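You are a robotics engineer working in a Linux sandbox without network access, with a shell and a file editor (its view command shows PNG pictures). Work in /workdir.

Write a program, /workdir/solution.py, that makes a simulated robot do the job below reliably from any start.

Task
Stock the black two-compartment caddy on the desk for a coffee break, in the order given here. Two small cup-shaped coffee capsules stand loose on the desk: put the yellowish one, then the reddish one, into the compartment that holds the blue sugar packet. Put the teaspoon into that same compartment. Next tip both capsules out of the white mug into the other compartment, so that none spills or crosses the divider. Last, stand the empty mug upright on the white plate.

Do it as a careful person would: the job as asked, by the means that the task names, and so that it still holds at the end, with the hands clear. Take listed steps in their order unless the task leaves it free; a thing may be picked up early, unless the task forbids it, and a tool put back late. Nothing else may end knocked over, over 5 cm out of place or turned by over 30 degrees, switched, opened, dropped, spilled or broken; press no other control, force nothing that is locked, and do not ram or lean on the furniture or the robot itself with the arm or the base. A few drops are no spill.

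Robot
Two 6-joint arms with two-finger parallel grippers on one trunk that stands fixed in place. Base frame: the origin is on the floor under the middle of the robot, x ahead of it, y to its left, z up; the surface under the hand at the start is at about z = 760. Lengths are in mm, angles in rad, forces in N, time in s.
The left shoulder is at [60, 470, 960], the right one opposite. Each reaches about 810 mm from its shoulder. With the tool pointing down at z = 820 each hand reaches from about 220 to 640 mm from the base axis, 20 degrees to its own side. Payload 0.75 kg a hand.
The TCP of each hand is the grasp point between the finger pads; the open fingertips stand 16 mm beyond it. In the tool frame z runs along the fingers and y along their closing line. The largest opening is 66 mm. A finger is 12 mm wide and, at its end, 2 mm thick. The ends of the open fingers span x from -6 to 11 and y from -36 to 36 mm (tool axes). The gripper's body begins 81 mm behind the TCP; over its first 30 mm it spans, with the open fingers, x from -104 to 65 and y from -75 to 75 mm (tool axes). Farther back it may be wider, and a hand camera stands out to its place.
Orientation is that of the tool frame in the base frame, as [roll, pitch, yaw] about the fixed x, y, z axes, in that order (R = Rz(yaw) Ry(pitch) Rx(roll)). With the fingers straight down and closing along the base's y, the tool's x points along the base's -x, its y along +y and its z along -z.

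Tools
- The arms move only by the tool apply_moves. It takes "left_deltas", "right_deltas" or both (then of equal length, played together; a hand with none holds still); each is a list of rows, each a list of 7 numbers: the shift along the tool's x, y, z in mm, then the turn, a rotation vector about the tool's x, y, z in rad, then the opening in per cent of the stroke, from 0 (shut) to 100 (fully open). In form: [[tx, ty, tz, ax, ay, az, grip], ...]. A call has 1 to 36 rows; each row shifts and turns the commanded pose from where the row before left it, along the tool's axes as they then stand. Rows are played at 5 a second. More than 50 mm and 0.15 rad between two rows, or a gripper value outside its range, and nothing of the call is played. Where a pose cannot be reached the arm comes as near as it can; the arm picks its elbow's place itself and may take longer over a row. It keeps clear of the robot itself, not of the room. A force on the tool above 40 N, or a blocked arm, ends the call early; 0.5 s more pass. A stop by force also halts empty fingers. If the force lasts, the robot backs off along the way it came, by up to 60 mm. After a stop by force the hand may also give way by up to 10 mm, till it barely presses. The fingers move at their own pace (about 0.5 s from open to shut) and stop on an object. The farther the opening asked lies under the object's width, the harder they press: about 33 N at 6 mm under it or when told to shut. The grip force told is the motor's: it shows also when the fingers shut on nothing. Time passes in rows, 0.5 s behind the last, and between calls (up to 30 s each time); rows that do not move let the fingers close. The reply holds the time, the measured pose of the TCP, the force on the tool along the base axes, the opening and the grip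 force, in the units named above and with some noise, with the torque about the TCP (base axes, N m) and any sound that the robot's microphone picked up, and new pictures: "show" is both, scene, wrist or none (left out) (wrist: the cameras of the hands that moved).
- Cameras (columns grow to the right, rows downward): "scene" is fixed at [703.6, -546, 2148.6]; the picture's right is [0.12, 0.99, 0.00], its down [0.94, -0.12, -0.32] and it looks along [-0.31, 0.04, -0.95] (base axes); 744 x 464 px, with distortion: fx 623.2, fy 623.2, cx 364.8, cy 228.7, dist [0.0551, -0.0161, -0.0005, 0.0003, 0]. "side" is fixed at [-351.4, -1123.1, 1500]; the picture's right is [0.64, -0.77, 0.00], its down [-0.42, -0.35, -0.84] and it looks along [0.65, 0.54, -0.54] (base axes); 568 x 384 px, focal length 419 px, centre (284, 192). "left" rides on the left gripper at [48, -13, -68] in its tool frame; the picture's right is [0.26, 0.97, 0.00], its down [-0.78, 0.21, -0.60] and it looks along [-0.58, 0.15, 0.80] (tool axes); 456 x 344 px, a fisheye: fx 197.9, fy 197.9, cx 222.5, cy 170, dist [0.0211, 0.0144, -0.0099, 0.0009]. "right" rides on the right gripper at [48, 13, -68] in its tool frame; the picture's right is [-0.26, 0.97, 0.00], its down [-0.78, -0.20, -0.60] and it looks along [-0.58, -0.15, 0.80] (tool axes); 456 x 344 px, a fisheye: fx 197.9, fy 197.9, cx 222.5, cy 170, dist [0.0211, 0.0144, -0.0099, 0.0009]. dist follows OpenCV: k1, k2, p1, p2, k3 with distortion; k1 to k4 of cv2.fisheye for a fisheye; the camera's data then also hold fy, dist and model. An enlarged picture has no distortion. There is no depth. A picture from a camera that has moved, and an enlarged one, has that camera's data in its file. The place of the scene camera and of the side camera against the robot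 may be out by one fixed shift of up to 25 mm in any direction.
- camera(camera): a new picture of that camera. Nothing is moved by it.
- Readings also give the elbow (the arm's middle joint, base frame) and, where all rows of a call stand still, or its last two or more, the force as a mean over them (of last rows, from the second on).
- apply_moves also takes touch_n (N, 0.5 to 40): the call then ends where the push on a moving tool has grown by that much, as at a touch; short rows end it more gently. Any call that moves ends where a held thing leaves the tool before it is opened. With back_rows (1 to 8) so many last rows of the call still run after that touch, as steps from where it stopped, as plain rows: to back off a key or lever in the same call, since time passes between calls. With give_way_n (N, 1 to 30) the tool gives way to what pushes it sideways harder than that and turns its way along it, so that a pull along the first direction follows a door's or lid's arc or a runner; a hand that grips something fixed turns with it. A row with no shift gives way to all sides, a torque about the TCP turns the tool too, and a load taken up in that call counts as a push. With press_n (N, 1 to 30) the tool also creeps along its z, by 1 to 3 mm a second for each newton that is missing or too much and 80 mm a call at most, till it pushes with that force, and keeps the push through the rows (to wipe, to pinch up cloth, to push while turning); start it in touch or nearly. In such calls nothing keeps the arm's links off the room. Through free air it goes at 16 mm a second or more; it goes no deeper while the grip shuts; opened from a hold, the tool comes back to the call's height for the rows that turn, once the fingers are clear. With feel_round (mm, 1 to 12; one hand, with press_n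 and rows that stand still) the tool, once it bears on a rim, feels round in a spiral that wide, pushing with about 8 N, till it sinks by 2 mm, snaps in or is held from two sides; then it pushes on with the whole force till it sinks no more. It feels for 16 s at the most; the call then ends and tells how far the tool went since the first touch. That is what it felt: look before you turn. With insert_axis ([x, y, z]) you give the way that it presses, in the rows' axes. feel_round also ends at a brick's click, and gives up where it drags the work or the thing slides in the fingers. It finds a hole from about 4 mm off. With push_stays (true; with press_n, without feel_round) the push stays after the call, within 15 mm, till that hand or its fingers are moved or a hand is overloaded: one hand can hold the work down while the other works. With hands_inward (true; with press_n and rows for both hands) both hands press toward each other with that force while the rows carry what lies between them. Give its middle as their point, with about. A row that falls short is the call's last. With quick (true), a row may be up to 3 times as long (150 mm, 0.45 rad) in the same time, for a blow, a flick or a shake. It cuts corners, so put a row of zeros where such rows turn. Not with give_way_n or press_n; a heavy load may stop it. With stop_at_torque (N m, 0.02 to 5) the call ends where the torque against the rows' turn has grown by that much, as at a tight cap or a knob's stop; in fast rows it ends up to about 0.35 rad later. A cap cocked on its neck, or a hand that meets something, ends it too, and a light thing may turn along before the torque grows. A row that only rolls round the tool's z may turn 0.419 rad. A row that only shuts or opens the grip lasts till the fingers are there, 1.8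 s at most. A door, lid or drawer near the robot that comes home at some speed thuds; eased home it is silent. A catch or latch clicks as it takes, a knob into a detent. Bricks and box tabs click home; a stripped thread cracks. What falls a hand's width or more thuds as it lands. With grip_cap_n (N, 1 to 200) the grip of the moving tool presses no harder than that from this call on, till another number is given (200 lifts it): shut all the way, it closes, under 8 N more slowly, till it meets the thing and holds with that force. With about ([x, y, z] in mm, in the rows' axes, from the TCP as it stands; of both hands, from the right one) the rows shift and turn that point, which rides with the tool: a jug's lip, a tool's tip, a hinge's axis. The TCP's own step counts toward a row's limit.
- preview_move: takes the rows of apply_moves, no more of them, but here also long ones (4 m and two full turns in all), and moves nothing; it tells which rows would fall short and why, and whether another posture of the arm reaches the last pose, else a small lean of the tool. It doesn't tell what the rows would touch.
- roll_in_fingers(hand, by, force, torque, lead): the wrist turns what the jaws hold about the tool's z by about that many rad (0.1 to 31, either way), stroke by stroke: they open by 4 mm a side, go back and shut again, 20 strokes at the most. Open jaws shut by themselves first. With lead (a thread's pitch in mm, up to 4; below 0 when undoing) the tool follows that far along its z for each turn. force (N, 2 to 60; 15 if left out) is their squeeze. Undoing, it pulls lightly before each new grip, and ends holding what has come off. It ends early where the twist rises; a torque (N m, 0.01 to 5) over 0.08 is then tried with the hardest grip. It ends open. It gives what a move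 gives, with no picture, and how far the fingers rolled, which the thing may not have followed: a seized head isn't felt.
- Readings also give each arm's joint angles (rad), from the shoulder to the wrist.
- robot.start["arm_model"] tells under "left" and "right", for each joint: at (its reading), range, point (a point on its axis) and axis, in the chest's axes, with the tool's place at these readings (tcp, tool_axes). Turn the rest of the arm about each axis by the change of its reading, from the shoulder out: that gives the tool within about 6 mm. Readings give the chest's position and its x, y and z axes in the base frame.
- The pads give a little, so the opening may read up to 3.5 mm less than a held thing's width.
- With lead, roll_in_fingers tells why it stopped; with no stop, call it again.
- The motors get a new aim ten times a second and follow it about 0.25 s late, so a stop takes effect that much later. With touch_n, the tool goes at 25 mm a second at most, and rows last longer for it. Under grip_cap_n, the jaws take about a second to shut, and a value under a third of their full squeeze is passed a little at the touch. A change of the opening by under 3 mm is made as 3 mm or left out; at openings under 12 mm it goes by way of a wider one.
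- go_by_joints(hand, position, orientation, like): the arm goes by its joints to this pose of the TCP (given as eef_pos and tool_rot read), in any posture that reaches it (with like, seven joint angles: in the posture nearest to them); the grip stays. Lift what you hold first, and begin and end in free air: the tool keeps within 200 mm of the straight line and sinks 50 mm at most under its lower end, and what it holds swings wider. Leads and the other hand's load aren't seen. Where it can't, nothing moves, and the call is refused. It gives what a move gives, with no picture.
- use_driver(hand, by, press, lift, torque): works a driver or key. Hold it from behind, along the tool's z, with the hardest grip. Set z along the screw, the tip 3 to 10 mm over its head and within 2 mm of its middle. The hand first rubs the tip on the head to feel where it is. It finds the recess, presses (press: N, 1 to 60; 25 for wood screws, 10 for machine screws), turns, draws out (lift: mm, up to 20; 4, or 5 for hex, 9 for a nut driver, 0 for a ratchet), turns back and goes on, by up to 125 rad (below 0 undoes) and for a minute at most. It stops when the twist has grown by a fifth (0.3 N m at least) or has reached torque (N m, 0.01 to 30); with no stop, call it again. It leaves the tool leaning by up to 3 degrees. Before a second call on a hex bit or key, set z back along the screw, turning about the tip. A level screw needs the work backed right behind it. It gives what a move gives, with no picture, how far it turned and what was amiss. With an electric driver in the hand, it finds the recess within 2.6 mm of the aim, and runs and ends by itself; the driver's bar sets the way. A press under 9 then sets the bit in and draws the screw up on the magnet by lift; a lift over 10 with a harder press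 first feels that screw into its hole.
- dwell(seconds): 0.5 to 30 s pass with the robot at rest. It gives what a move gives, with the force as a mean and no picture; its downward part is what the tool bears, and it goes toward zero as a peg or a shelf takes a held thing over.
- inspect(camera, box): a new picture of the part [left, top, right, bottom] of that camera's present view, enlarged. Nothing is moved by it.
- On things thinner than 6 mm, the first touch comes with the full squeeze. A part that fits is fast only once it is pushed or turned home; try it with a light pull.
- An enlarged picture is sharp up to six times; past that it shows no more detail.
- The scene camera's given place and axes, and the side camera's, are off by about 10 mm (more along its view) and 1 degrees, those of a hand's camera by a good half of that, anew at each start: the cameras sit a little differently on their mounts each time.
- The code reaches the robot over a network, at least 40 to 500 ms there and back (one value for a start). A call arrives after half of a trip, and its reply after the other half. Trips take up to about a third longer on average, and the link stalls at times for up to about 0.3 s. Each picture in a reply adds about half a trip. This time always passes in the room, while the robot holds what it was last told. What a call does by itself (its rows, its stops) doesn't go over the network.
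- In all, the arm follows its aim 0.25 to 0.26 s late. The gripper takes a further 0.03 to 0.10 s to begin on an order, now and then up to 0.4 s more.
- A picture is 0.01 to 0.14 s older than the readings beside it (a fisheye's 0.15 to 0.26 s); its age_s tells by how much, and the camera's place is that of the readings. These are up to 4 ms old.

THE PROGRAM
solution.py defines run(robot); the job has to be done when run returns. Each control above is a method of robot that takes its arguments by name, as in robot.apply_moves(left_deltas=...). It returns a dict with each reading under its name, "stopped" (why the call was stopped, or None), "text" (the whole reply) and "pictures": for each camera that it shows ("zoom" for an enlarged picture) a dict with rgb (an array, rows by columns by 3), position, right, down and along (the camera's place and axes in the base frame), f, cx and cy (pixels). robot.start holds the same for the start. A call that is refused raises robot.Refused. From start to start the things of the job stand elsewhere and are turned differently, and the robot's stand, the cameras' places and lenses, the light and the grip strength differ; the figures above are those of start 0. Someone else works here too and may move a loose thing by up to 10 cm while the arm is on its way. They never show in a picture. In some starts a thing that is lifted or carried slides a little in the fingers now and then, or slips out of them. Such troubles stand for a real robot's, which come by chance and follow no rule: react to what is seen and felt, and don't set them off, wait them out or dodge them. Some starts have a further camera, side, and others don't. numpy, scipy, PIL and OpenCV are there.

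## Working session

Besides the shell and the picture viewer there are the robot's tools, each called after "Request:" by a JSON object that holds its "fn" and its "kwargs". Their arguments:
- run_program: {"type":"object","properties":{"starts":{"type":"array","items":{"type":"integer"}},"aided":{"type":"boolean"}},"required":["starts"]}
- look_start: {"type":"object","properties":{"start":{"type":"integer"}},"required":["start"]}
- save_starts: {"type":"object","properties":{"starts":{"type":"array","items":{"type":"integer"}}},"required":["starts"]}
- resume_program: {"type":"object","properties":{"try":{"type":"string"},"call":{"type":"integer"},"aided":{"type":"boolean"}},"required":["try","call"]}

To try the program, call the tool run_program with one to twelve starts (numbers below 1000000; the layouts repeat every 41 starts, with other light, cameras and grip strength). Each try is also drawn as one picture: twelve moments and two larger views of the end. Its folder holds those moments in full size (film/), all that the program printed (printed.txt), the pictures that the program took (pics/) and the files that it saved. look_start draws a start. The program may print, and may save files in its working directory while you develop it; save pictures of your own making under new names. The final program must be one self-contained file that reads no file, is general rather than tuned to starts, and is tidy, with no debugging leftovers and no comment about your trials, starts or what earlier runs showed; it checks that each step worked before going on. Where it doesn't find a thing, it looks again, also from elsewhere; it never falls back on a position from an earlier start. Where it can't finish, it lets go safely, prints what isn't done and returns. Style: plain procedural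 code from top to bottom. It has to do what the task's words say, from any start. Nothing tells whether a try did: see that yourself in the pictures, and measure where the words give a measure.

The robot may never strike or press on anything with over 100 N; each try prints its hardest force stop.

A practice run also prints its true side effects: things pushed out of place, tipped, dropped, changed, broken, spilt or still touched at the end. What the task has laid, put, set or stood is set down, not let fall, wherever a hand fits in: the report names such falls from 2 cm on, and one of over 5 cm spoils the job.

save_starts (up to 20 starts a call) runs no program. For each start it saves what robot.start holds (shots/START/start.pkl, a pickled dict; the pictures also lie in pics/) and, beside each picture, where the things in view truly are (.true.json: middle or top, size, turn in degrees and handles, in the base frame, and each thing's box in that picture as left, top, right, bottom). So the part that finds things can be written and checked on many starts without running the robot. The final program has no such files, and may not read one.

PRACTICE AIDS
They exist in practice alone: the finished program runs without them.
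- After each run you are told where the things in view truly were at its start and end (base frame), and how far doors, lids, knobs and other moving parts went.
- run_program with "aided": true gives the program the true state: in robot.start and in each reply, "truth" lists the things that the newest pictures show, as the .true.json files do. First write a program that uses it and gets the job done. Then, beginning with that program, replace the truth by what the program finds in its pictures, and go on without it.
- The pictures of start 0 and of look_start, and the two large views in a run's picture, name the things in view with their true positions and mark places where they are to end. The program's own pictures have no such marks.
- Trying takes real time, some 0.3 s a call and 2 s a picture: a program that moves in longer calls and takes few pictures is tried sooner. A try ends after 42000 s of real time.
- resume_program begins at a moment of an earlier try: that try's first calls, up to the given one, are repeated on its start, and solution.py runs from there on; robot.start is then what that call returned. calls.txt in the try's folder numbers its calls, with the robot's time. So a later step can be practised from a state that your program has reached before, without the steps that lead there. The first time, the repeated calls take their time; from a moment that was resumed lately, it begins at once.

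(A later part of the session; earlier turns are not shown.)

```bash
cd /workdir && cat src/25_small.py src/35_move.py
```

```text
# ---------------------------------------------------------------- the small things

CAPSULE = [np.vstack([ring(17, 0, 12), ring(17, 2, 12)]), np.vstack([ring(14.5, 2, 12), ring(11.5, 27, 12)])]
LID_UP = [part * [1, 1, -1] + [0, 0, 27] for part in CAPSULE]
LYING = [part @ turn(1, 1.78).T + [-13, 0, 16.6] for part in       # the body, then the pale ends and the band on top
         CAPSULE + [xyz(-13, [-8, 8, 8, -8], [z0, z0, z1, z1]) for z0, z1 in ((0, 6), (22, 26), (11, 18))]]
SPOON = [np.vstack([ring(1, 10, 12) * [23, 14, 1] + [46, 0, 0], [46, 0, 0]]),
         np.vstack([oblong(8, 24, -2.5, 2.5, 12), oblong(-70, -52, -5, 5, 2)])]
SMALL = {"yellow capsule": CAPSULE, "red capsule": CAPSULE, "teaspoon": SPOON}
TINT = {"yellow capsule": -1, "red capsule": 1}


def silhouette(view, parts):
    """Mask of the top view's cells that the parts cover."""
    return sample(covered(view["cam"], parts), project(view["cam"], view["points"])) > 0.5


def large_parts(world, names=tuple(SHAPES)):
    return [placed(world["spots"][name], part) for name in names for part in SHAPES[name]]


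def compartment(world, points):
    """1 for places in the sugar's compartment, -1 for those in the other, 0 elsewhere."""
    u, v, _ = np.moveaxis(local(world["spots"]["caddy"], points), -1, 0)
    return np.sign(v * world["sugar"][1]) * ((np.abs(u) < 160) & (np.abs(np.abs(v) - 60) < 51))


def stowed(world, name):
    return name in world["spots"] and compartment(world, world["spots"][name]) == 1


def above_floor(view, value, inside):
    """By how much a value of each cell inside the caddy exceeds that of the floor and the walls round it."""
    value = np.where(inside, value, np.median(value[inside]) if inside.any() else 0)
    skip = round(6 / view["step"])
    return inside * (value - cv2.resize(ndimage.median_filter(value[::skip, ::skip], 13), value.shape[::-1]))


def spot_small(world, cam, name, centre, half, step, count=4):
    """Likely places of the spoon or a capsule (yellow, red or, in the caddy, teal) within `half` of `centre`, on the desk
    or in the caddy, best first: [(score, spot)]. A capsule has a yaw only if it lies on its side."""
    size = 110 if name == "teaspoon" else 60
    view = top_view(cam, centre, np.add(half, size), 10, step)
    caddy, mouth = large_parts(world, ["caddy"]), placed(world["spots"]["caddy"], rounded(172, 122, 30, CADDY_RIM))
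    desk = ~ndimage.binary_dilation(silhouette(view, large_parts(world, ["caddy", "plate"])), iterations=round(5 / step))
    inside = silhouette(view, [mouth]) & ~silhouette(view, caddy[2:]) & (view["seen"] > 0)
    lighter = above_floor(view, np.log(view["rgb"].max(-1) + 6), inside)
    pale = view["pale"] * desk + ramp(lighter, 0.1, 0.35)
    image = np.maximum(pale, view["unlike"] * desk)
    view["seen"] = view["seen"] * (desk | inside)
    tint = view["tint"] * ramp(np.abs(view["tint"]), 0.1, 0.25) * (1 - view["blue"]) * desk
    tint += above_floor(view, view["tint"], inside) * pale
    teal = np.maximum(above_floor(view, view["greener"], inside) - 0.06, 0.025 * pale)      # a lid shows no colour
    tint = np.clip(TINT[name] * tint if name in TINT else teal, -0.5, 0.5)

    def masks(shape, yaw):
        parts = [sketch(view, [part @ turn(2, yaw).T], centre, size) for part in shape]
        whole = parts[0] | parts[1]
        return parts, whole, share(view, image, surround(view, whole, 2 + step, 8 + step), 0.2)

    def spoon(parts, _, outside):
        bowl = share(view, image + ramp(-lighter, 0.1, 0.3), parts[0], 0.3)
        return np.sqrt(np.abs(bowl * share(view, image, parts[1], 0.3))) - 1.5 * outside

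    def upright(parts, whole, outside):
        rows, cols = np.indices(whole.shape) - np.reshape(ndimage.center_of_mass(whole), (2, 1, 1))
        sector = np.floor(np.arctan2(rows, cols) * 3 / np.pi) % 6
        pale_all_round = np.min([share(view, pale, whole & (sector == i), 0.3) for i in range(6)], 0)
        tinted = share(view, tint, surround(view, ~whole, 4, 99), 0)
        steep = parts[0].sum() / whole.sum()        # from the side, the coloured band shows in place of the pale top
        filled = share(view, image, whole & ~surround(view, ~whole, 5 + step, 99))
        return (filled - outside) * ramp(pale_all_round, 0, 0.45 * steep) * ramp(tinted, 0, 0.045)

    def lying(parts, whole, outside):
        ends = np.minimum(share(view, pale, parts[2], 0.3), share(view, pale, parts[3], 0.3))
        return (share(view, image, whole) - outside) * ramp(ends, 0, 0.7) * ramp(share(view, tint, parts[4], 0), 0, 0.2)

    turns = np.radians(np.arange(4, 361, 4))
    poses = ([(spoon, SPOON, yaw, 1.15) for yaw in turns] if name == "teaspoon" else
             [(upright, CAPSULE, 0, 1), (upright, LID_UP, 0, 0.85)] + [(lying, LYING, yaw, 0.9) for yaw in turns[::3]])
    score, facing = np.full(image.shape, -1.0), np.zeros(image.shape)
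    for match, shape, yaw, weight in poses:
        new = weight * match(*masks(shape, yaw))
        facing[new > score] = yaw
        score = np.maximum(score, new)
    score *= near(view, centre, half) & (~inside | (compartment(world, view["points"]) != 0))
    found = []
    for _ in range(count):
        found.append(best_place(view, score, facing.flat[np.argmax(score)]))
        score[near(view, found[-1][1], size / 3)] = 0
    return found


def spot_sugar(world, cam):
    """Place of the blue packet in the caddy's frame, or None."""
    view = top_view(cam, world["spots"]["caddy"], 230, CADDY_RIM, 3)
    at = local(world["spots"]["caddy"], view["points"])
    blue = view["blue"] * view["seen"] * np.all(np.abs(at[..., :2]) < [175, 125], -1)
    patches, count = ndimage.label(blue > 0.5)
    largest = max((patches == i + 1 for i in range(count)), key=np.sum, default=patches > 0)
    return at[largest].mean(0) if largest.sum() * view["step"] ** 2 > 600 else None


def map_clutter(world, cam):
    """Note what else stands on the desk. Narrow things count as low; broad bright ones count as tall,
    and so does the back of the desk where the picture doesn't show it."""
    view = top_view(cam, world["spots"]["caddy"], 800, 0, 4)
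    ours = ndimage.binary_dilation(silhouette(view, large_parts(world)), iterations=4)
    back = local(world["spots"]["caddy"], view["points"])[..., 0]
    unknown = (sample(lens_mask(cam), project(cam, view["points"])) < 1) & (back > 120)
    other = ndimage.binary_opening((view["unlike"] * (1 - view["dark"]) * view["seen"] > 0.7) & ~ours & (back > -150))
    solid = ndimage.binary_fill_holes(other | ndimage.binary_dilation(unknown, iterations=4))
    patches, count = ndimage.label(other & (ndimage.distance_transform_edt(solid) * view["step"] > 40))
    bright = [i for i in range(1, count + 1) if np.percentile(view["light"][patches == i], 75) > 0.35]
    tall = other & (ndimage.distance_transform_edt(~np.isin(patches, bright)) * view["step"] < 60)
    tall = ndimage.binary_dilation(tall, iterations=4) | unknown & ~ndimage.binary_dilation(ours, iterations=12)
    world["clutter"] = dict(view=view, layers=[(other, 50), (tall, 350)])


def erase_clutter(world, name):
    """Take a small thing of the job out of the clutter."""
    clutter = world["clutter"]
    mask = silhouette(clutter["view"], [placed(world["spots"][name], part) for part in SMALL[name]])
    keep = ~ndimage.binary_dilation(mask, iterations=4)
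    clutter["layers"] = [(layer & keep, height) for layer, height in clutter["layers"]]


# ---------------------------------------------------------------- moving and looking

DEAD_BAND = np.array([4, 30, 10, 5, 7, 5]) / 1000      # by how much a joint's command turns back before the joint does
EMPTY = dict(holds=None, load=NOTHING, upright=None)


class Trouble(Exception):
    """A step went wrong and may be tried again."""


def joints(world, hand):
    """The arm's true joint angles."""
    return read_joints(world["reply"], hand) + world["errors"][hand][:6]


def pose(world, hand):
    return forward(hand, joints(world, hand))[:2]


def finger_gap(world, hand):
    return world["reply"][hand + "_finger_gap"]


def rows_between(hand, q):
    """Shifts and turns, in the tool's axes, from each posture to the next."""
    tcp, axes, _ = forward(hand, q)
    back = np.swapaxes(axes[:-1], 1, 2)
    return np.c_[carried(back, np.diff(tcp, axis=0)), Rotation.from_matrix(back @ axes[1:]).as_rotvec()]


def row_sizes(rows, shift, angle):
    return np.maximum(np.linalg.norm(rows[:, :3], axis=1) / shift, np.linalg.norm(rows[:, 3:], axis=1) / angle)


def follow(world, hand, way, pace=30, rest=1, **options):
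    """Move through true joint angles at `pace` mm a row. The commands lead each joint by its sag and friction."""
    arm = world["arms"][hand]
    way = np.vstack([joints(world, hand), way])
    sizes = np.maximum(row_sizes(rows_between(hand, way), pace, min(pace / 200, 0.13)),
                       np.abs(np.diff(way, axis=0)).max(1) / 0.15)
    at = np.r_[0, np.cumsum(sizes + 1e-9)]
    way = np.stack([np.interp(np.linspace(0, at[-1], int(at[-1]) + 2), at, q) for q in way.T], 1)
    last, sag, commands = way[0], arm["command"] - way[0] - arm["play"], [arm["command"]]
    for q in way[1:]:
        moves = np.abs(q - last) > 0.002
        arm["play"], last = np.where(moves, np.sign(q - last) * DEAD_BAND / 2, arm["play"]), np.where(moves, q, last)
        step = np.array([commands[-1], np.clip(last + sag + arm["play"], JOINT_LOW, JOINT_HIGH)])
        commands += list(np.linspace(*step, 2 + int(row_sizes(rows_between(hand, step), 48, 0.145)[0]))[1:])
    grip = 100 * arm["opening"] / STROKE
    rows = [[*row, grip] for row in rows_between(hand, np.array(commands + commands[-1:] * rest)).tolist()]
    for first in range(0, len(rows), 36):
        reply = world["reply"] = world["robot"].apply_moves(**{hand + "_deltas": rows[first:first + 36]}, **options)
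        arm["command"] = commands[min(first + 36, len(commands) - 1)]
        if reply["stopped"]:
            arm.update(command=read_joints(reply, hand), play=np.zeros(6))
            world["reply"] = world["robot"].dwell(seconds=2)
        check_grip(world, hand)
        if reply["stopped"]:
            raise Trouble("the arm was stopped")


def check_grip(world, hand):
    arm, name = world["arms"][hand], world["arms"][hand]["holds"]
    if name and finger_gap(world, hand) < HANDLING[name]["gaps"][0]:
        arm.update(EMPTY)
        world["spots"][name] = np.r_[pose(world, hand)[0][:2], world["spots"][name][2]]
        raise Trouble(f"the {name} slipped out of the fingers")


def advance(world, hand, way, pace, **options):
    """Follow a way into a tight place and remember it, to come back out along it."""
    world["arms"][hand]["trail"] += [joints(world, hand), *way]
    follow(world, hand, way, pace, **options)


def withdraw(world, hand, pace=15):
    trail = world["arms"][hand]["trail"]
    if trail:
        nearest = np.argmin(np.abs(trail - joints(world, hand)).max(1))
        follow(world, hand, trail[nearest::-1], pace)
        trail.clear()


def travel(world, hand, goal):
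    """Go to a posture through free air; an empty hand opens on the way."""
    arm = world["arms"][hand]
    if not arm["holds"] and arm["opening"] == 0:
        set_fingers(world, hand, min(finger_gap(world, hand) + 20, STROKE))
    withdraw(world, hand)
    arm["opening"] = 0 if arm["holds"] else STROKE
    follow(world, hand, plan_way(world, hand, goal), 25 if arm["holds"] else 35)


def line(world, hand, tcp, axes):
    """Postures that take the tool straight to a pose."""
    now = joints(world, hand)
    start, tool, _ = forward(hand, now)
    t = np.linspace(0, 1, 12)[:, None]
    way = inverse(hand, start + t * (tcp - start), tool @ spin(t * Rotation.from_matrix(tool.T @ axes).as_rotvec()))[0]
    way[:, 2] = np.maximum(way[:, 2], 0.35)
    return np.unwrap(np.vstack([now, way]), axis=0)


def reach(world, hand, tcp, axes, pace, within, **options):
    """Advance straight to a pose and, unless the hand rests on something, correct what friction has left of the way."""
    advance(world, hand, line(world, hand, tcp, axes), pace, **options)
    for _ in range(2):
        if within < np.linalg.norm(pose(world, hand)[0] - tcp) < 20 and world["reply"][hand + "_wrist_force"][2] < 15:
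            follow(world, hand, line(world, hand, tcp, axes), pace)
    if np.linalg.norm(pose(world, hand)[0] - tcp) > within + 6:
        raise Trouble("something is in the hand's way")


def touch_desk(world, hand, tcp, axes):
    """Lower the hand from a pose till the desk holds it back, then take the pressure off again."""
    def lower(by):
        goal = np.r_[tcp[:2], pose(world, hand)[0][2] - by]
        follow(world, hand, line(world, hand, goal, axes), 5)
        return pose(world, hand)[0][2] - goal[2]

    lag = 0
    for _ in range(5):
        lag = max(lag + lower(5 - lag), 0)
        if lag > 3:
            lower(2 - lag)
            break


def set_fingers(world, hand, opening, **options):
    """Open or close the fingers and wait till they stand still; tells their gap."""
    world["arms"][hand]["opening"] = opening
    for _ in range(6):
        before = finger_gap(world, hand)
        follow(world, hand, joints(world, hand), rest=3, **options)
        if min(abs(finger_gap(world, hand) - before), abs(finger_gap(world, hand) - opening)) < 0.6:
            break
    return finger_gap(world, hand)


def snap(world, source, box=None):
    """A new shot of the scene camera or of a hand's; with a box, that part of it enlarged."""
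    robot, arm = world["robot"], world["arms"].get(source)
    reply = robot.inspect(camera=source, box=box) if box else robot.camera(camera=source)
    shot = shot_of(reply["pictures"]["zoom" if box else source], source, world["reply"])
    if arm and arm["holds"]:
        spot, (tcp, axes) = world["spots"][arm["holds"]], arm["grasp"]
        shot["held"] = [(placed(spot, part) - tcp) @ axes for part in {**SHAPES, **SMALL}[arm["holds"]]]
    return shot


def look(world, source, box=None):
    return corrected(snap(world, source, box), world["errors"])


def sharpen(world, cam, spot, radius):
    """The camera's view of what lies round a spot, enlarged if it is too coarse."""
    point = placed(spot, [0, 0, 10])
    if np.linalg.norm(point - cam["position"]) < cam["f"]:
        return cam
    pixels = project(cam, point + ring(radius, 0, 16))
    size = np.array(cam["rgb"].shape[1::-1])
    low = np.clip(pixels.min(0), 0, size - 40)
    return look(world, cam["source"], [int(v) for v in np.r_[low, np.clip(pixels.max(0), low + 40, size)]])
```

```bash
cd /workdir && cat src/30_plan.py src/32_grasp.py
```

```text
# ---------------------------------------------------------------- keeping clear

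FINGERS_DOWN = turn(1, np.pi)
SIGHT = np.array([-0.75, 0, 0.66])          # where the hand camera sees past the fingers, tool frame
NOTHING = np.zeros((0, 4))


def balls(points, radius=0):
    points = np.reshape(points, (-1, 3))
    return np.c_[points, np.broadcast_to(radius, len(points))]


def skin(*sections):
    """Points on the surface that runs through the given polygons."""
    points = list(sections)
    for a, b in zip(sections, sections[1:]):
        points += [along(p, 12) for p in np.linspace(a, b, 2 + int(np.abs(b - a).max() // 20))]
    return np.unique(np.vstack(points), axis=0)


FINGER = skin(oblong(-2, 9, 0, 2, 16), oblong(-20, 18, 4, 23, -34), oblong(-28, 26, 5, 25, -56))
PALM = np.vstack([
    balls(skin(oblong(-21, 19, -75, 75, -80), oblong(-21, 28, -75, 75, -105))),
    balls(oblong(-37, -24, -10, 10, -93)),
    balls(skin(*[xyz([-102, -58, -69, -112], y, [-100, -119, -145, -126]) for y in (-24, 24)])),
    balls([[-12, 0, -125], [10, 0, -165], [0, 0, -200]], [28, 34, 38])])


def outside_box(x, y, half_x, half_y, radius):
    """Signed distance from a rectangle with round corners."""
    x, y = np.abs(x) - half_x + radius, np.abs(y) - half_y + radius
    return joined(x, y) - radius


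def joined(a, b):
    """Signed distance from where two signed distances, at right angles, are both negative."""
    return np.sqrt(np.maximum(a, 0) ** 2 + np.maximum(b, 0) ** 2) + np.minimum(np.maximum(a, b), 0)


def over_divider(u, z):
    """Signed distance from the top edge of the caddy's divider, which slopes down at both ends."""
    return np.maximum(z - CADDY_TOP, 0.79 * (np.abs(u) - 100) + 0.61 * (z - CADDY_TOP))


def obstacles(world, without=(), capsule=(17, 31), solid=False):
    """A function that gives the distance of points from all that the hand must not touch; the caddy may count as solid."""
    spots, view = world["spots"], world["clutter"]["view"]
    sizes = {"plate": (100, 100, 100, PLATE_RIM), "mug": (40, 40, 40, MUG_HEIGHT), "teaspoon": (70, 12, 12, 14),
             **{name: (capsule[0], capsule[0], *capsule) for name in TINT}}
    blocks = [(spots[name], *size) for name, size in sizes.items() if name in spots and name not in without]
    blocks += [([-10, 0, 0], 190, 625, 0, 75), *[([*s[:2], 0], 70, 70, 70, 240) for s in SHOULDER.values()]]
    if solid:
        blocks.append((spots["caddy"], 162, 111, 28, CADDY_RIM))
    if "mug" not in without:
        blocks.append(([*placed(spots["mug"], [58, 0, 0])[:2], spots["mug"][2]], 20, 9, 5, 86))
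    if "sugar" in world:
        blocks.append(([*placed(spots["caddy"], world["sugar"])[:2], spots["caddy"][2]], 48, 35, 10, 145))
    layers = [((ndimage.distance_transform_edt(~mask) - ndimage.distance_transform_edt(mask)) * view["step"], height)
              for mask, height in world["clutter"]["layers"] if mask.any()]
    eye, corner = view["cam"]["position"], view["points"][0, 0]

    def seen_from(spot, x, y):
        c, s = float(np.cos(spot[2])), float(np.sin(spot[2]))
        x, y = x - float(spot[0]), y - float(spot[1])
        return c * x + s * y, c * y - s * x

    def distance(points):
        x, y, z = (points - DESK * UP).reshape(-1, 3).T.astype(np.float32, order="C")
        u, v = seen_from(spots["caddy"], x, y)
        flare = np.clip(z / CADDY_RIM, 0, 1)
        away = [joined(np.abs(outside_box(u, v, 160 + 15 * flare, 109.5 + 16.5 * flare, 30)) - 2, z - CADDY_RIM),
                joined(np.abs(outside_box(u, v, 177, 127, 33)) - 3, np.abs(z - CADDY_RIM + 3) - 3),
                joined(np.abs(v) - 4, np.maximum(over_divider(u, z), np.abs(u) - 175))]
        away += [joined(outside_box(*seen_from(spot, x, y), *size), z - top) for spot, *size, top in blocks]
        stretch = (eye[2] - DESK) / (eye[2] - DESK - z)
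        cells = [tuple(np.clip((c - corner[i]) / view["step"] + 0.5, 0, len(view["seen"]) - 1).astype(int)
                       for i, c in enumerate(xy))
                 for xy in ((x, y), (eye[0] + (x - eye[0]) * stretch, eye[1] + (y - eye[1]) * stretch))]
        away += [joined(np.maximum(flat[cells[0]], flat[cells[1]]), z - top) for flat, top in layers]
        away.append(z + 30 * ("desk" in without))
        return np.min(away, 0).reshape(points.shape[:-1])

    return distance


def clearance(distance, hand, q, gap, load=NOTHING):
    """How near the hand, its load (balls in the tool frame) and the forearm come to anything."""
    tcp, axes, elbow = forward(hand, q)
    fingers = FINGER + [0, gap / 2, 0]
    body = np.vstack([PALM, balls(fingers), balls(fingers * [1, -1, 1]), [51, 17 * MIRROR[hand], -88, 15]])
    forearm = np.linspace(tcp - WRIST_TO_TCP * axes[..., 2], elbow, 6)
    least = (np.moveaxis(distance(forearm), 0, -1) - [36, 52, 40, 36, 36, 36]).min(-1)
    for part in (body, load):
        if part.size:
            points = tcp[..., None, :] + part[..., :3] @ np.swapaxes(axes, -1, -2)
            least = np.minimum(least, (distance(points) - part[..., 3]).min(-1))
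    return least


def tight(slack):
    """A cost that fades where there is slack and grows steadily where there is none."""
    return np.exp(-np.maximum(slack, 0)) + 3 * np.maximum(-slack, 0)


def judge(world, distance, hand, tcp, axes, gap, load=NOTHING, wanted=10):
    """Joint angles, cost and least slack (in mm; negative where it can't be done) of tool poses."""
    q, reach = inverse(hand, tcp, axes)
    read = q - world["errors"][hand][:6]
    margin = np.minimum(np.minimum(read - JOINT_LOW, JOINT_HIGH - read).min(-1) - 0.04, q[..., 4] - 0.12)
    clear = clearance(distance, hand, q, gap, load)
    cost = tight(clear / wanted) + 2 * tight(clear / 3) + 0.7 * tight(margin / 0.08) + tight((reach - 8) / 12)
    return q, cost, np.minimum(np.minimum(clear, 200 * margin), reach - 3)


def choose(option, ranges, like=None, count=40, rounds=20):
    """The cheapest plan with values in the given ranges, found by differential evolution, or the plan with the
    values `like`. option(*values) describes many plans at once: a dict of arrays, one of them their cost."""
    if like is None:
        low, high = np.transpose(ranges)
        tries = RANDOM.uniform(low, high, (5 * count, len(low)))
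        costs = option(*tries.T)["cost"]
        tries, costs = tries[np.argsort(costs)[:count]], np.sort(costs)[:count]
        for _ in range(rounds):
            leaders = tries[np.argsort(costs)[RANDOM.integers(0, count // 4, count)]]
            step = leaders - tries + RANDOM.permutation(tries) - RANDOM.permutation(tries)
            new = np.clip(tries + RANDOM.uniform(0.3, 0.9, (count, 1)) * step, low, high)
            new_costs = option(*new.T)["cost"]
            better = new_costs < costs
            tries[better], costs[better] = new[better], new_costs[better]
        like = tries[np.argmin(costs)]
    return dict({key: value[0] for key, value in option(*like[:, None]).items()}, values=like)


def hand_down(yaw, pitch, roll=0):
    """Tool axes: fingers down, turned about the upright, then leaned along and across the fingers' width."""
    return turn(2, yaw) @ turn(0, roll) @ turn(1, pitch) @ FINGERS_DOWN


def carried(axes, vectors):
    return (axes @ np.asarray(vectors, float)[..., None])[..., 0]


def plan_way(world, hand, goal):
    """A smooth way in joint angles from where the arm is to the goal, well clear of everything."""
    arm, distance = world["arms"][hand], obstacles(world, [world["arms"][hand]["holds"]])
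    ends = np.array([joints(world, hand), goal])
    tcp, axes, _ = forward(hand, ends)
    gap = max(finger_gap(world, hand), arm["opening"])
    offset = world["errors"][hand][:6]

    def option(swing, *shifts, samples=26):
        bends = inverse(hand, tcp + np.stack(shifts, -1).reshape(-1, 2, 3), axes)[0]
        bends[..., 0] += np.c_[np.maximum(swing, 0), np.minimum(swing, 0)] * (ends[1, 0] - ends[0, 0])
        bends[..., 3::2] = ends[:, 3::2] + wrap(bends[..., 3::2] - ends[:, 3::2])
        bends = np.clip(bends, JOINT_LOW + offset + 0.05, JOINT_HIGH + offset - 0.05)
        bends[..., 2] = np.maximum(bends[..., 2], 0.95)     # a stretched arm reads its friction as a force
        t, (a, b) = np.linspace(0, 1, samples)[:, None], np.swapaxes(bends, 0, 1)[:, :, None]
        q = (1 - t) ** 3 * ends[0] + 3 * (1 - t) ** 2 * t * a + 3 * (1 - t) * t ** 2 * b + t ** 3 * ends[1]
        way, tool, _ = forward(hand, q)
        steps, clear = np.linalg.norm(np.diff(way, axis=1), axis=2), clearance(distance, hand, q, gap, arm["load"])
        between = (clear[:, 1:] + clear[:, :-1] - steps) / 2
        cost = tight((between - 10) / 10).sum(1) + steps.sum(1) / 1000
        if arm["upright"] is not None:
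            cost += tight((carried(tool, arm["upright"])[..., 2].min(1) - 0.4) / 0.05)
        return dict(way=q, cost=cost, clear=between.min(1), needed=np.minimum(clear[:, [0, -1]].min(1) - 6, 8))

    plan = option(*np.zeros((7, 1)), samples=120)
    if plan["clear"] > 35 and arm["upright"] is None:
        return plan["way"][0]
    for rounds in (10, 25, 40):
        values = choose(option, [(-1.2, 1.2)] + [(-120, 120), (-120, 120), (0, 360)] * 2, None, 16, rounds)["values"]
        plan = option(*values[:, None], samples=120)
        if plan["clear"] > plan["needed"]:
            return plan["way"][0]
    raise Trouble("the hand has no clear way")


def viewpoints(world, hand, target, near_far, count, steep=0.65):
    """Postures, as unlike as may be, from which the hand camera looks down at the target."""
    down, bearing, roll = RANDOM.uniform([np.arcsin(steep), -np.pi, -np.pi], [1.5, np.pi, np.pi], (1500, 3)).T
    axes = turn(2, bearing) @ turn(1, down + np.pi / 2) @ turn(2, roll) @ turn(1, -np.arctan2(SIGHT[0], SIGHT[2]))
    tcp = target - RANDOM.uniform(*near_far, (1500, 1)) * carried(axes, SIGHT) - carried(axes, HAND_CAMERA)
    q, cost, _ = judge(world, obstacles(world, [world["arms"][hand]["holds"]]), hand, tcp, axes, STROKE,
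                       world["arms"][hand]["load"], wanted=35)
    cost += tight((tcp[:, 0] - 100) / 30) + tight((-0.2 - axes[:, 2, 2]) / 0.1) + tight((1.9 - np.abs(q[:, 3])) / 0.1)
    cost += tight((np.linalg.norm((tcp - SHOULDER[hand])[:, :2], axis=1) - 170) / 20)
    q = q[cost < np.sort(cost)[20] + 0.2]
    chosen = [q[np.argmin(np.linalg.norm(q - joints(world, hand), axis=1))]]
    while len(chosen) < count:
        apart = np.linalg.norm((q[:, None] - chosen) * [2, 2, 2, 1.5, 1.5, 0.7], axis=2).min(1)
        chosen.append(q[np.argmax(apart)])
    return chosen


# ---------------------------------------------------------------- planning grasps, releases and the pour

HOVER = 70.0                                # how far the hand backs off along its fingers
CAPSULE_BALLS = np.vstack([balls(ring(16, 1, 8), 1), balls([0, 0, 15], 13)])
SPOON_BALLS = np.vstack([balls(xyz(np.arange(-66, 30, 12), 0, np.linspace(3, 12, 8)), 3),
                         balls(ring(1, 9, 8) * [22, 13, 1] + [46, 0, 0], 1), balls([46, 0, 6], 6)])
MUG_BALLS = np.vstack([balls(ring(38, z, 18), 2) for z in (2, 32, 62, 93)]
                      + [balls([part.mean(0) for part in handle_parts()], 8)])
STAND_RANGES = [(-np.pi, np.pi), (-12, 12), (-12, 12)]


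def in_hand(body, spot, tcp, axes):
    """The balls of a thing that stands at `spot`, in the frame of the tool that takes it."""
    points = (placed(spot, body[:, :3]) - tcp[..., None, :]) @ axes
    return np.concatenate([points, np.broadcast_to(body[:, 3:], points.shape[:-1] + (1,))], -1)


def holding(world, name, tcp, axes):
    """The state of an arm that holds a thing as if it had taken it, at its spot, with this tool pose."""
    return dict(holds=name, grasp=(tcp, axes), upright=UP @ axes if name == "mug" else None,
                load=in_hand(HANDLING[name]["body"], world["spots"][name], tcp, axes))


def judge_dip(world, distance, hand, tcp, axes, out, gap, load=NOTHING):
    """A plan for a pose that is entered straight from `out` away. Where the arm would be stretched,
    the hand leans at the entry."""
    across, spare = np.cross(tcp - SHOULDER[hand], UP), inverse(hand, tcp + out, axes)[1]
    lean = across * (np.clip((35 - spare) / WRIST_TO_TCP, 0, 0.2) / np.linalg.norm(across, axis=1))[:, None]
    t = np.array([0, 0.2, 0.5, 1])[:, None, None]
    q, cost, slack = judge(world, distance, hand, tcp + t * out, spin(t * lean) @ axes, gap, load)
    return dict(tcp=tcp, axes=axes, entry=q[-1], cost=cost.max(0) + 0.2 * cost.mean(0), slack=slack.min(0))


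def choose_grasp(option, ranges, like):
    """The cheapest grasp; where room is scarce, it is searched for more thoroughly."""
    plans = [choose(option, ranges, like)]
    if like is None and plans[0]["cost"] > 0.6:
        plans += [choose(option, ranges, None, 80, 40) for _ in range(4)]
    return min(plans, key=lambda plan: plan["cost"])


def judge_grasp(world, distance, hand, point, axes, opening, above):
    """A plan to straddle a point with the fingers, their lowest corner `above` the desk and the camera well over it."""
    depth = (DESK + above + np.abs(axes[:, 2]) @ [5, opening / 2, 0] - point[..., 2]) / axes[:, 2, 2]
    tcp = point + depth[:, None] * axes[..., 2] - carried(axes, FINGERTIP)
    plan = judge_dip(world, distance, hand, tcp, axes, -HOVER * axes[..., 2], opening)
    plan["cost"] += tight((axes[:, 2] @ (HAND_CAMERA - FINGERTIP) - 25) / 10)
    return plan


def plan_capsule_grasp(world, hand, name, like=None):
    spot, opening = world["spots"][name], HANDLING[name]["opening"]
    distance = obstacles(world, [name, "desk"], solid=not compartment(world, spot))

    def option(yaw, pitch, roll):
        axes = hand_down(yaw, pitch, roll)
        plan = judge_grasp(world, distance, hand, placed(spot, [0, 0, 18]), axes, opening, 9 - 12 * np.abs(roll))
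        plan["cost"] += 0.6 * (pitch - 0.15) ** 2 + 4 * roll ** 2 + 0.01 * plan["entry"][:, 5] ** 2
        plan["cost"] += 3 * np.sin(yaw - spot[2]) ** 2 * (spot[2] != 0)     # one that lies is taken across its axis
        return plan

    return choose_grasp(option, [(-np.pi, np.pi), (-1.05, 1.05), (-0.5, 0.5)], like)


def plan_capsule_release(world, hand, name, like=None):
    """Where the held capsule stands on the floor of the sugar's compartment."""
    load, upright = world["arms"][hand]["load"], UP @ world["arms"][hand]["grasp"][1]
    caddy, distance, side = world["spots"]["caddy"], obstacles(world, [name, "desk"]), np.sign(world["sugar"][1])

    def option(u, v, yaw, pitch, roll, drop):
        axes = hand_down(caddy[2] + side * np.pi / 2 + yaw, pitch, roll)
        points = load[:, :3] @ np.swapaxes(axes, 1, 2)
        tcp = placed(caddy, xyz(u, side * v, CADDY_FLOOR + drop))
        tcp -= xyz(*points[..., :2].mean(1).T, (points[..., 2] - load[:, 3]).min(1))
        plan = judge_dip(world, distance, hand, tcp, axes, (CADDY_RIM + 25) * UP, 46, load)
        plan["cost"] += drop / 25 + 1.5 * (1 - carried(axes, upright)[:, 2]) + np.maximum(v - 42, 0) / 60
        return plan

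    return choose(option, [(-140, 140), (25, 95), (-0.6, 0.6), (-0.3, 0.3), (-0.35, 0.35), (0, 12)], like, 50, 40)


def plan_spoon_grasp(world, hand, name, like=None):
    """A grasp of the handle; a slanting hand takes it near the bowl, where it arches highest.
    Fingers that come down askew turn the spoon to the plan's spot as they close."""
    spot, opening = world["spots"][name], HANDLING[name]["opening"]
    distance = obstacles(world, [name, "desk"], solid=not compartment(world, spot))

    def option(flip, skew, pitch, roll, at):
        axes = hand_down(spot[2] + skew, pitch, roll) @ turn(2, np.pi * (flip > 0))
        point = placed(spot, xyz(at, 0, 16 + at / 7 + 12 * np.abs(roll)))     # the hand sinks on from there
        plan = judge_grasp(world, distance, hand, point, axes, opening, 4)
        plan["cost"] += 1.2 * (pitch + 0.3) ** 2 + 5 * roll ** 2 + 1.5 * skew ** 2
        plan["cost"] += ((at + 14 - 22 * ramp(np.abs(roll), 0.05, 0.25)) / 20) ** 2
        return dict(plan, spot=np.c_[point[:, :2] - at[:, None] * turn(2, spot[2] + skew)[:, :2, 0], spot[2] + skew])

    return choose_grasp(option, [(-1, 1), (-0.6, 0.6), (-1, 0.9), (-0.7, 0.7), (-35, 10)], like)


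def plan_spoon_release(world, hand, name, like=None):
    """Where the held spoon is as near the floor of the sugar's compartment as the hand can bring it."""
    caddy, side, load = world["spots"]["caddy"], np.sign(world["sugar"][1]), world["arms"][hand]["load"]
    distance = obstacles(world, [name, "desk"], capsule=(11, 55))

    def option(u, v, flip, yaw, pitch, roll, drop):
        axes = hand_down(caddy[2] + yaw, pitch, roll) @ turn(2, np.pi * (flip > 0))
        points = load[:, :3] @ np.swapaxes(axes, 1, 2)
        heights = points[..., 2] - load[:, 3]
        tcp = placed(caddy, xyz(u, side * v, CADDY_FLOOR + drop - heights.min(1)))
        plan = judge_dip(world, distance, hand, tcp, axes, (CADDY_RIM + 25) * UP, 20, load)
        plan["cost"] += (drop + heights.mean(1) - heights.min(1)) / 12
        return plan

    return choose(option, [(-140, 140), (40, 100), (-1, 1), (-0.7, 0.7), (-0.5, 0.5), (-0.2, 0.2), (0, 30)], like, 80, 60)


def rim_grasp(spot, around, flip, lean):
    """Tool pose with the fingers on both sides of the mug's wall, `around` from its handle."""
    axes = hand_down(spot[2] + around + np.pi / 2, lean) @ turn(2, np.pi * (flip > 0))
    pinch = placed(spot, xyz(38 * np.cos(around), 38 * np.sin(around), MUG_HEIGHT - 26))
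    return pinch - carried(axes, [1, 0, 0]), axes


def stand_option(world, distance, hand, grasp, yaw, x, y):
    """The mug, taken at its spot with the given tool pose, turned by `yaw` and stood on the plate."""
    mug, (tcp, axes) = world["spots"]["mug"], grasp
    foot = standing(world["spots"], "mug", [0, 0, 0])
    goal = placed(world["spots"]["plate"], xyz(x, y, PLATE_WELL)) + carried(turn(2, yaw), tcp - foot)
    tool = turn(2, yaw) @ axes
    plan = judge_dip(world, distance, hand, goal, tool, -HOVER * tool[..., 2], 30, in_hand(MUG_BALLS, mug, tcp, axes))
    plan["cost"] += (x ** 2 + y ** 2) / 20 ** 2 + 0.02 * yaw ** 2
    return plan


def plan_stand(world, hand, name, like=None):
    distance, grasp = obstacles(world, [name, "desk", "plate"]), world["arms"][hand]["grasp"]
    return choose(lambda *values: stand_option(world, distance, hand, grasp, *values), STAND_RANGES, like)


def spill_margin(world, lips, heading):
    """How far capsules that fall from the lips stay from crossing the caddy's rim or divider. They may
    glance off the gripper, which is in front of the lip, and fly back as fast as they fly on."""
    time = np.sqrt(np.arange(0, 160, 5) / 4900)[:, None, None]
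    flights = ring(1, 0, 12) * ([17, 17, 0] + time * [500, 220, 0]) + [10, 0, 5] - 4900 * time ** 2 * UP
    flights = lips[..., None, :] + flights.reshape(-1, 3) @ turn(2, -heading)
    u, v, z = np.moveaxis(local(world["spots"]["caddy"], flights), -1, 0)
    rim = joined(-outside_box(u, v, 174, 124, 30), CADDY_RIM - z)
    divider = joined(-np.sign(world["sugar"][1]) * v - 4, -over_divider(u, z))
    return np.minimum(rim, divider).min(-1)


def plan_pour(world, hand, name, like=None):
    """The mug tipped over its lip at (u, v, z) of the caddy. The fingers stay on top, where it can't pivot in them;
    the lip slides on and rises towards the end to keep the hand off the caddy."""
    mug, caddy, side = world["spots"][name], world["spots"]["caddy"], -np.sign(world["sugar"][1])
    distance, (tcp, axes) = obstacles(world, [name, "desk", "plate"]), world["arms"][hand]["grasp"]
    middle, load = placed(mug, [0, 0, MUG_HEIGHT]), in_hand(MUG_BALLS, mug, tcp, axes)
    steepest = 134 if world["tipped"] else 125

    def option(heading, twist, u, v, z, slide, rise, degrees=(50, 80, 97, 108, 117, steepest)):
        tilts = np.radians(degrees)[:, None]
        facing = np.arctan2(middle[1] - tcp[1], middle[0] - tcp[0]) + twist
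        spout = turn(2, caddy[2] + heading) @ turn(1, tilts)
        late = ramp(tilts, 1.8, 2.35)
        lips = placed(caddy, xyz(u + slide * late, side * v, z + 110 * np.maximum(np.cos(tilts), 0) + rise * late ** 1.5))
        tipped = spout @ turn(2, -facing)
        goal = lips - MUG_RADIUS * spout[..., 0] + carried(tipped, tcp - middle)
        q, cost, slack = judge(world, distance, hand, goal, tipped @ axes, 4, load, 14)
        margin, jump = spill_margin(world, lips[3:], caddy[2] + heading), np.abs(np.diff(q, axis=0)).max((0, 2))
        cost = 2 * cost.max(0) + 0.5 * cost.mean(0) + 3 * tight(margin / 15).mean(0) + tight((1.3 - jump) / 0.15)
        return dict(way=np.swapaxes(q, 0, 1), entry=q[0], cost=cost + (z + rise / 3) / 100 + twist ** 2,
                    slack=slack.min(0))

    ranges = [(0, 2 * np.pi), (-0.3, 0.3), (-130, 130), (40, 100), (95, 180), (-60, 60), (0, 180)]
    plan = choose(option, ranges, like, 50, 50)
    return dict(plan, way=option(*plan["values"][:, None], np.linspace(50, steepest, 16))["way"][0])


def plan_mug_grasp(world, hand, name, like=None):
    """A grasp of the mug's rim from which it can be both tipped out and stood on the plate."""
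    mug, distance = world["spots"][name], obstacles(world, [name, "desk", "plate"])

    def option(around, flip, lean, *stand):
        tcp, axes = rim_grasp(mug, around, flip, lean)
        plan = judge_dip(world, distance, hand, tcp, axes, -HOVER * axes[..., 2], 40)
        end = stand_option(world, distance, hand, (tcp, axes), *stand)
        plan["cost"] += end["cost"] + 2 * lean ** 2 + tight((0.9 - np.abs(np.abs(around) - 1.4)) / 0.15)
        return dict(plan, slack=np.minimum(plan["slack"], end["slack"]))

    if like is not None:
        return choose(option, None, like)
    plans = [choose(option, [(-2.4, 2.4), (flip, flip), (-0.1, 0.1), *STAND_RANGES]) for flip in (-1, 1)]
    for plan in plans:
        plan["cost"] += plan_pour(dict(world, arms={hand: holding(world, name, plan["tcp"], plan["axes"])}),
                                  hand, name)["cost"]
    return min(plans, key=lambda plan: plan["cost"])


# For each thing: its body, its planners, how far above it the hand pauses for a last look, the opening to take it
# with, the gaps that mean that it is held, the squeeze (N), how far the hand leans on it to set it down, and how
# much wider the fingers then open.
HANDLING = {
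    **{name: dict(body=CAPSULE_BALLS, grasp=plan_capsule_grasp, release=plan_capsule_release,
                  pause=40, opening=54, gaps=(18, 44), squeeze=10, lean=3, slacken=16) for name in TINT},
    "teaspoon": dict(body=SPOON_BALLS, grasp=plan_spoon_grasp, release=plan_spoon_release,
                     pause=40, opening=40, gaps=(0.7, 16), squeeze=60, lean=3, slacken=16),
    "mug": dict(body=MUG_BALLS, grasp=plan_mug_grasp, release=plan_stand,
                pause=52, opening=40, gaps=(0.7, 14), squeeze=200, lean=8, slacken=25),
}
```

```bash
cd /workdir && cat dev/ed.py dev/t_large.py dev/wrap.py; ls runs | tail -14; ls runs/036_start163 runs/036_start163/pics | head -30
```

```text
import glob
def sub(*pairs):
    for a,b in pairs:
        hits=[p for p in sorted(glob.glob('/workdir/src/*.py'))+['/workdir/dev/wrap.py'] if a in open(p).read()]
        assert len(hits)==1,(hits,a)
        s=open(hits[0]).read();assert s.count(a)==1,a
        open(hits[0],'w').write(s.replace(a,b))
def func(name,text):
    "replace a top-level function"
    import re
    for p in glob.glob('/workdir/src/*.py'):
        s=open(p).read();m=re.search(r'^def %s\(.*?(?=\n\n\n|\n*\Z)'%name,s,re.S|re.M)
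        if m: open(p,'w').write((s[:m.start()]+text.strip('\n')+s[m.end():]) if text else s[:m.start()-3]+s[m.end():]);return
    raise KeyError(name)
"scores of true and false candidates for the large things in start pictures"
from lib import *
from multiprocessing import Pool
def one(s):
    d=load(s);L=layout(s);sh=S.shot_of(d['pictures']['scene'],'scene',d);out=[]
    w=dict(errors={k:0*v for k,v in S.ERROR_SPREAD.items()},spots={})
    for n in S.SHAPES:
        for hide in (1,0):
            s2=dict(sh,arms=sh['arms']+[S.placed(np.r_[L[n][:2],0],np.r_[S.ring({'caddy':260,'plate':130,'mug':90}[n],0),S.ring(90,100)])]*hide)
            score,spot=S.spot_thing(s2,n,np.array([400,0]),[450,1200])
            t=dict(w,spots={**w['spots'],n:spot});S.refine(t,[s2],[],[n],(8,4,2));a=S.agreement(t,s2,n);good=np.linalg.norm(t['spots'][n][:2]-L[n][:2])<70
            out.append((n,good,round(score,2),round(a,2),s))
            if good and not hide: w['spots'][n]=t['spots'][n]
    return out
O=sum(Pool(2).map(one,range(60)),[])
for n in S.SHAPES:
    g=[o[2:] for o in O if o[0]==n and o[1] and o[3]>.55];b=sorted({o[2:] for o in O if o[0]==n and not o[1] and o[3]>.5})
    print(n,len(g),'true',sorted(g)[:9],'\n false',len(b),b[-9:])


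# ======== development logging ========
import pickle, inspect as _insp, traceback, copy, sys as _sys
np.set_printoptions(precision=2, suppress=True, linewidth=220)
_LOG = dict(calls=[], shots=[]); _F = open('log.txt', 'w'); _W = {}
def _say(*a): print(*a, file=_F, flush=True)
def _I(a): return np.round(a).astype(int).tolist()
def _state():
    w = _W.get('w', {}); return copy.deepcopy({k: w[k] for k in ('errors', 'spots', 'arms', 'sugar', 'hands', 'doubted') if k in w})
class _Spy:
    def __init__(s, r): s.r = r; s.start = r.start; s.Refused = r.Refused; s.n = 0
    def __getattr__(s, k):
        def f(**kw):
            st = []; fr = _sys._getframe(1)
            while fr:
                if 'world' in fr.f_locals: _W['w'] = fr.f_locals['world']; st.append(fr.f_code.co_name)
                fr = fr.f_back
            r = getattr(s.r, k)(**kw); s.n += 1; w = _W['w']
            st = [x for x in st if not x.startswith(('follow', 'run', 'snap', '_', 'look', 'advance', 'attempt'))][:2]
            _LOG['calls'].append(dict(n=s.n, k=k, st=st, kw={a: b for a, b in kw.items() if 'deltas' not in a}, reply=r, state=_state()))
            o = '%d %s' % (s.n, '<'.join(st))
            for h in SHOULDER:
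                if h + '_deltas' in kw:
                    p, R, _ = forward(h, read_joints(r, h) + w['errors'][h][:6])
                    o += ' %s t%.0f rows%d at%s gap%.1f/%.0fN F%s' % (h[0], r['time'], len(kw[h + '_deltas']), _I(local(w['spots'].get('caddy', np.zeros(3)), p)), r[h + '_finger_gap'], r[h + '_gripper_force'], _I(r[h + '_wrist_force']))
            for a in r:
                if 'sound' in a or 'heard' in a: o += ' [%s: %s]' % (a, r[a])
            if r['stopped']: o += ' STOP ' + r['stopped']
            _say(o)
            return r
        return f
def _trace(name, show):
    old = globals().get(name)
    if old is None: return
    def _new(*a, **k):
        r = old(*a, **k)
        try: _say('   ', name, show(r, *a))
        except Exception as e: _say('   ', name, 'showfail', e)
        return r
    globals()[name] = _new
for _n in ('plan_capsule_grasp', 'plan_spoon_grasp', 'plan_capsule_release', 'plan_spoon_release', 'plan_mug_grasp', 'plan_pour', 'plan_stand'):
    _trace(_n, lambda r, w, *a: 'cost %.2f slack %.0f %s %s' % (r['cost'], r['slack'], _I(local(w['spots']['caddy'], r['tcp'])) if 'tcp' in r else '', r.get('values', r.get('fall', ''))))
for _h in HANDLING.values():
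    for _k in ('grasp', 'release'): _h[_k] = globals()[_h[_k].__name__]
_P = lambda w, p: _I(local(w['spots']['caddy'], np.r_[p[:2], 0])[:2])
_trace('spot_small', lambda r, w, cam, name, c, h, st, *a: '%s %s %s %s' % (name[:3], cam['source'][0], st, [(round(s, 2), *_P(w, p)) for s, p in r if s > .25]))
_trace('calibrate', lambda r, w, *a: [(np.degrees(e[:6]), e[6:9], np.degrees(e[9:])) for e in (w['errors'][h] for h in w['hands'])] + [round(agreement(w, s, 'caddy'), 2) for s in r])
_trace('find_large', lambda r, w, s, n: (s['source'], n, r) + ((round(agreement(w, s, n), 2), _P(w, w['spots'][n]), round(w['spots'][n][2] * 57.3)) if n in w['spots'] and 'caddy' in w['spots'] else ()))
_trace('mug_has_slid', lambda r, w, h: (r, _I(local(w['spots']['mug'], w['arms'][h]['grasp'][0]))) if w['arms'][h]['holds'] == 'mug' else '')
def _tinit(s, t): _say('    TROUBLE', t[:90])
Trouble.__init__ = _tinit
_run = run
def run(robot):
    try: _run(_Spy(robot))
    except Exception: _say(traceback.format_exc()); print(traceback.format_exc()[-400:])
    finally:
        _LOG.update(start=robot.start, end=_state()); pickle.dump(_LOG, open('log.pkl', 'wb'))
034_start135
035_start138
036_start138
036_start148
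036_start150
036_start151
036_start152
036_start153
036_start157
036_start159
036_start160
036_start161
036_start162
036_start163
runs/036_start163:
calls.txt
film
film.png
log.pkl
log.txt
pics
printed.txt
solution.py

runs/036_start163/pics:
000_left.json
000_left.png
000_right.json
000_right.png
000_scene.json
000_scene.png
000_side.json
000_side.png
001_scene.json
001_scene.png
005_right.json
005_right.png
007_right.json
007_right.png
010_right.json
010_right.png
012_right.json
012_right.png
016_right.json
```

```bash
cd /workdir && head -12 runs/036_start163/log.txt | cut -c1-200; cat dev/lib.py | head -60
```

```text
1 survey<get_bearings
    find_large ('scene', 'caddy', True, 0.97, [0, 0], 0)
    find_large ('scene', 'plate', True, 1.0, [30, -296], 0)
    find_large ('scene', 'mug', True, 0.62, [116, -665], 245)
2 travel<park l t4 rows4 at[-96, 707, 383] gap65.9/0N F[10, 2, 9]
3 travel<calibrate r t6 rows8 at[-223, 70, 320] gap65.9/0N F[2, 4, 7]
4 calibrate<get_bearings
5 travel<calibrate r t8 rows7 at[-217, -34, 336] gap65.9/0N F[9, 13, 7]
6 calibrate<get_bearings
7 travel<calibrate r t14 rows24 at[99, -95, 294] gap65.9/0N F[2, 1, 6]
8 calibrate<get_bearings
9 travel<calibrate r t17 rows12 at[-66, -387, 296] gap65.9/0N F[10, -5, 3]
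from common import *
import sol as S,time
def log(r): return pickle.load(open(glob.glob(f'/workdir/runs/{r}/log.pkl')[0],'rb'))
def I(a): return np.round(a).astype(int).tolist()
def jac(h,q):
    p,R,_=S.forward(h,q);P,RR,_=S.forward(h,q+1e-5*np.eye(6))
    return np.r_[(P-p).T/1e-2,Rot.from_matrix(RR@R.T).as_rotvec().T/1e-5]
def shots(L):
    "call number -> (shot, state)"
    last=L['start'];out={}
    for c in L['calls']:
        if 'right_eef_pos' in c['reply']: last=c['reply']
        for k,p in c['reply']['pictures'].items():
            out[c['n']]=(S.shot_of(p,c['kw'].get('camera',k),last),dict(c['state'],reply=last))
    return out
def moves(L,names=('coffee capsule','teaspoon','coffee mug','used plate')):
    seen=set()
    for c in [dict(n=0,reply=L['start'],st='')]+L['calls']:
        for t in c['reply'].get('truth',[]):
            k=(t['name'],tuple(np.round(np.array(t.get('centre',[0]))/2)))
            if t['name'] in names and k not in seen:
                seen.add(k)
                if c['n']: yield c['n'],t['name'][-7:],I(t['centre']),t['yaw'],t['tilt']
def sheet(ims,n,W=300,out='/workdir/pics/t.png'):
    "ims: rgb arrays"
    ims=[np.clip(np.dstack([i*255]*3) if i.ndim==2 else i,0,255).astype(np.uint8)[...,::-1] for i in ims]
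    ims=[cv2.resize(i,(W,int(W*i.shape[0]/i.shape[1])),interpolation=cv2.INTER_AREA if i.shape[1]>W else cv2.INTER_CUBIC) for i in ims]
    H=max(len(i) for i in ims);ims=[np.pad(i,((0,H-len(i)),(0,0),(0,0))) for i in ims]
    while len(ims)%n: ims.append(ims[0]*0)
    cv2.imwrite(out,np.vstack([np.hstack(ims[i:i+n]) for i in range(0,len(ims),n)]))
def world_at(L,n,sh=None):
    "the world as it was when call n was made"
    sh=sh or shots(L);w=dict(L['calls'][n-1]['state'],tipped=False)
    w['reply']=([L['start']]+[c['reply'] for c in L['calls'][:n-1] if 'right_eef_pos' in c['reply']])[-1]
    k=[c['n'] for c in L['calls'][:n] if c['st'][0]=='survey'][-1]
    S.map_clutter(w,S.corrected(sh[k][0],w['errors']))
    for m in S.SMALL:
        if m in w['spots']: S.erase_clutter(w,m)
    return w
def true_caddy(T,like):
    "true caddy spot from a truth list (None if not listed)"
    c=[t for t in T if t['name']=='caddy']
    if len(c)<2: return None
    P=np.array([t.get('centre',t.get('top')) for t in c]);d=P[0]-P[1];y=np.radians(c[0]['yaw'])
    y2=np.arctan2(d[1],d[0])+np.pi/2;y+=0.3*S.wrap(2*(y2-y))/2
    return np.r_[P.mean(0)[:2],like[2]+S.wrap(2*(y-like[2]))/2]
```

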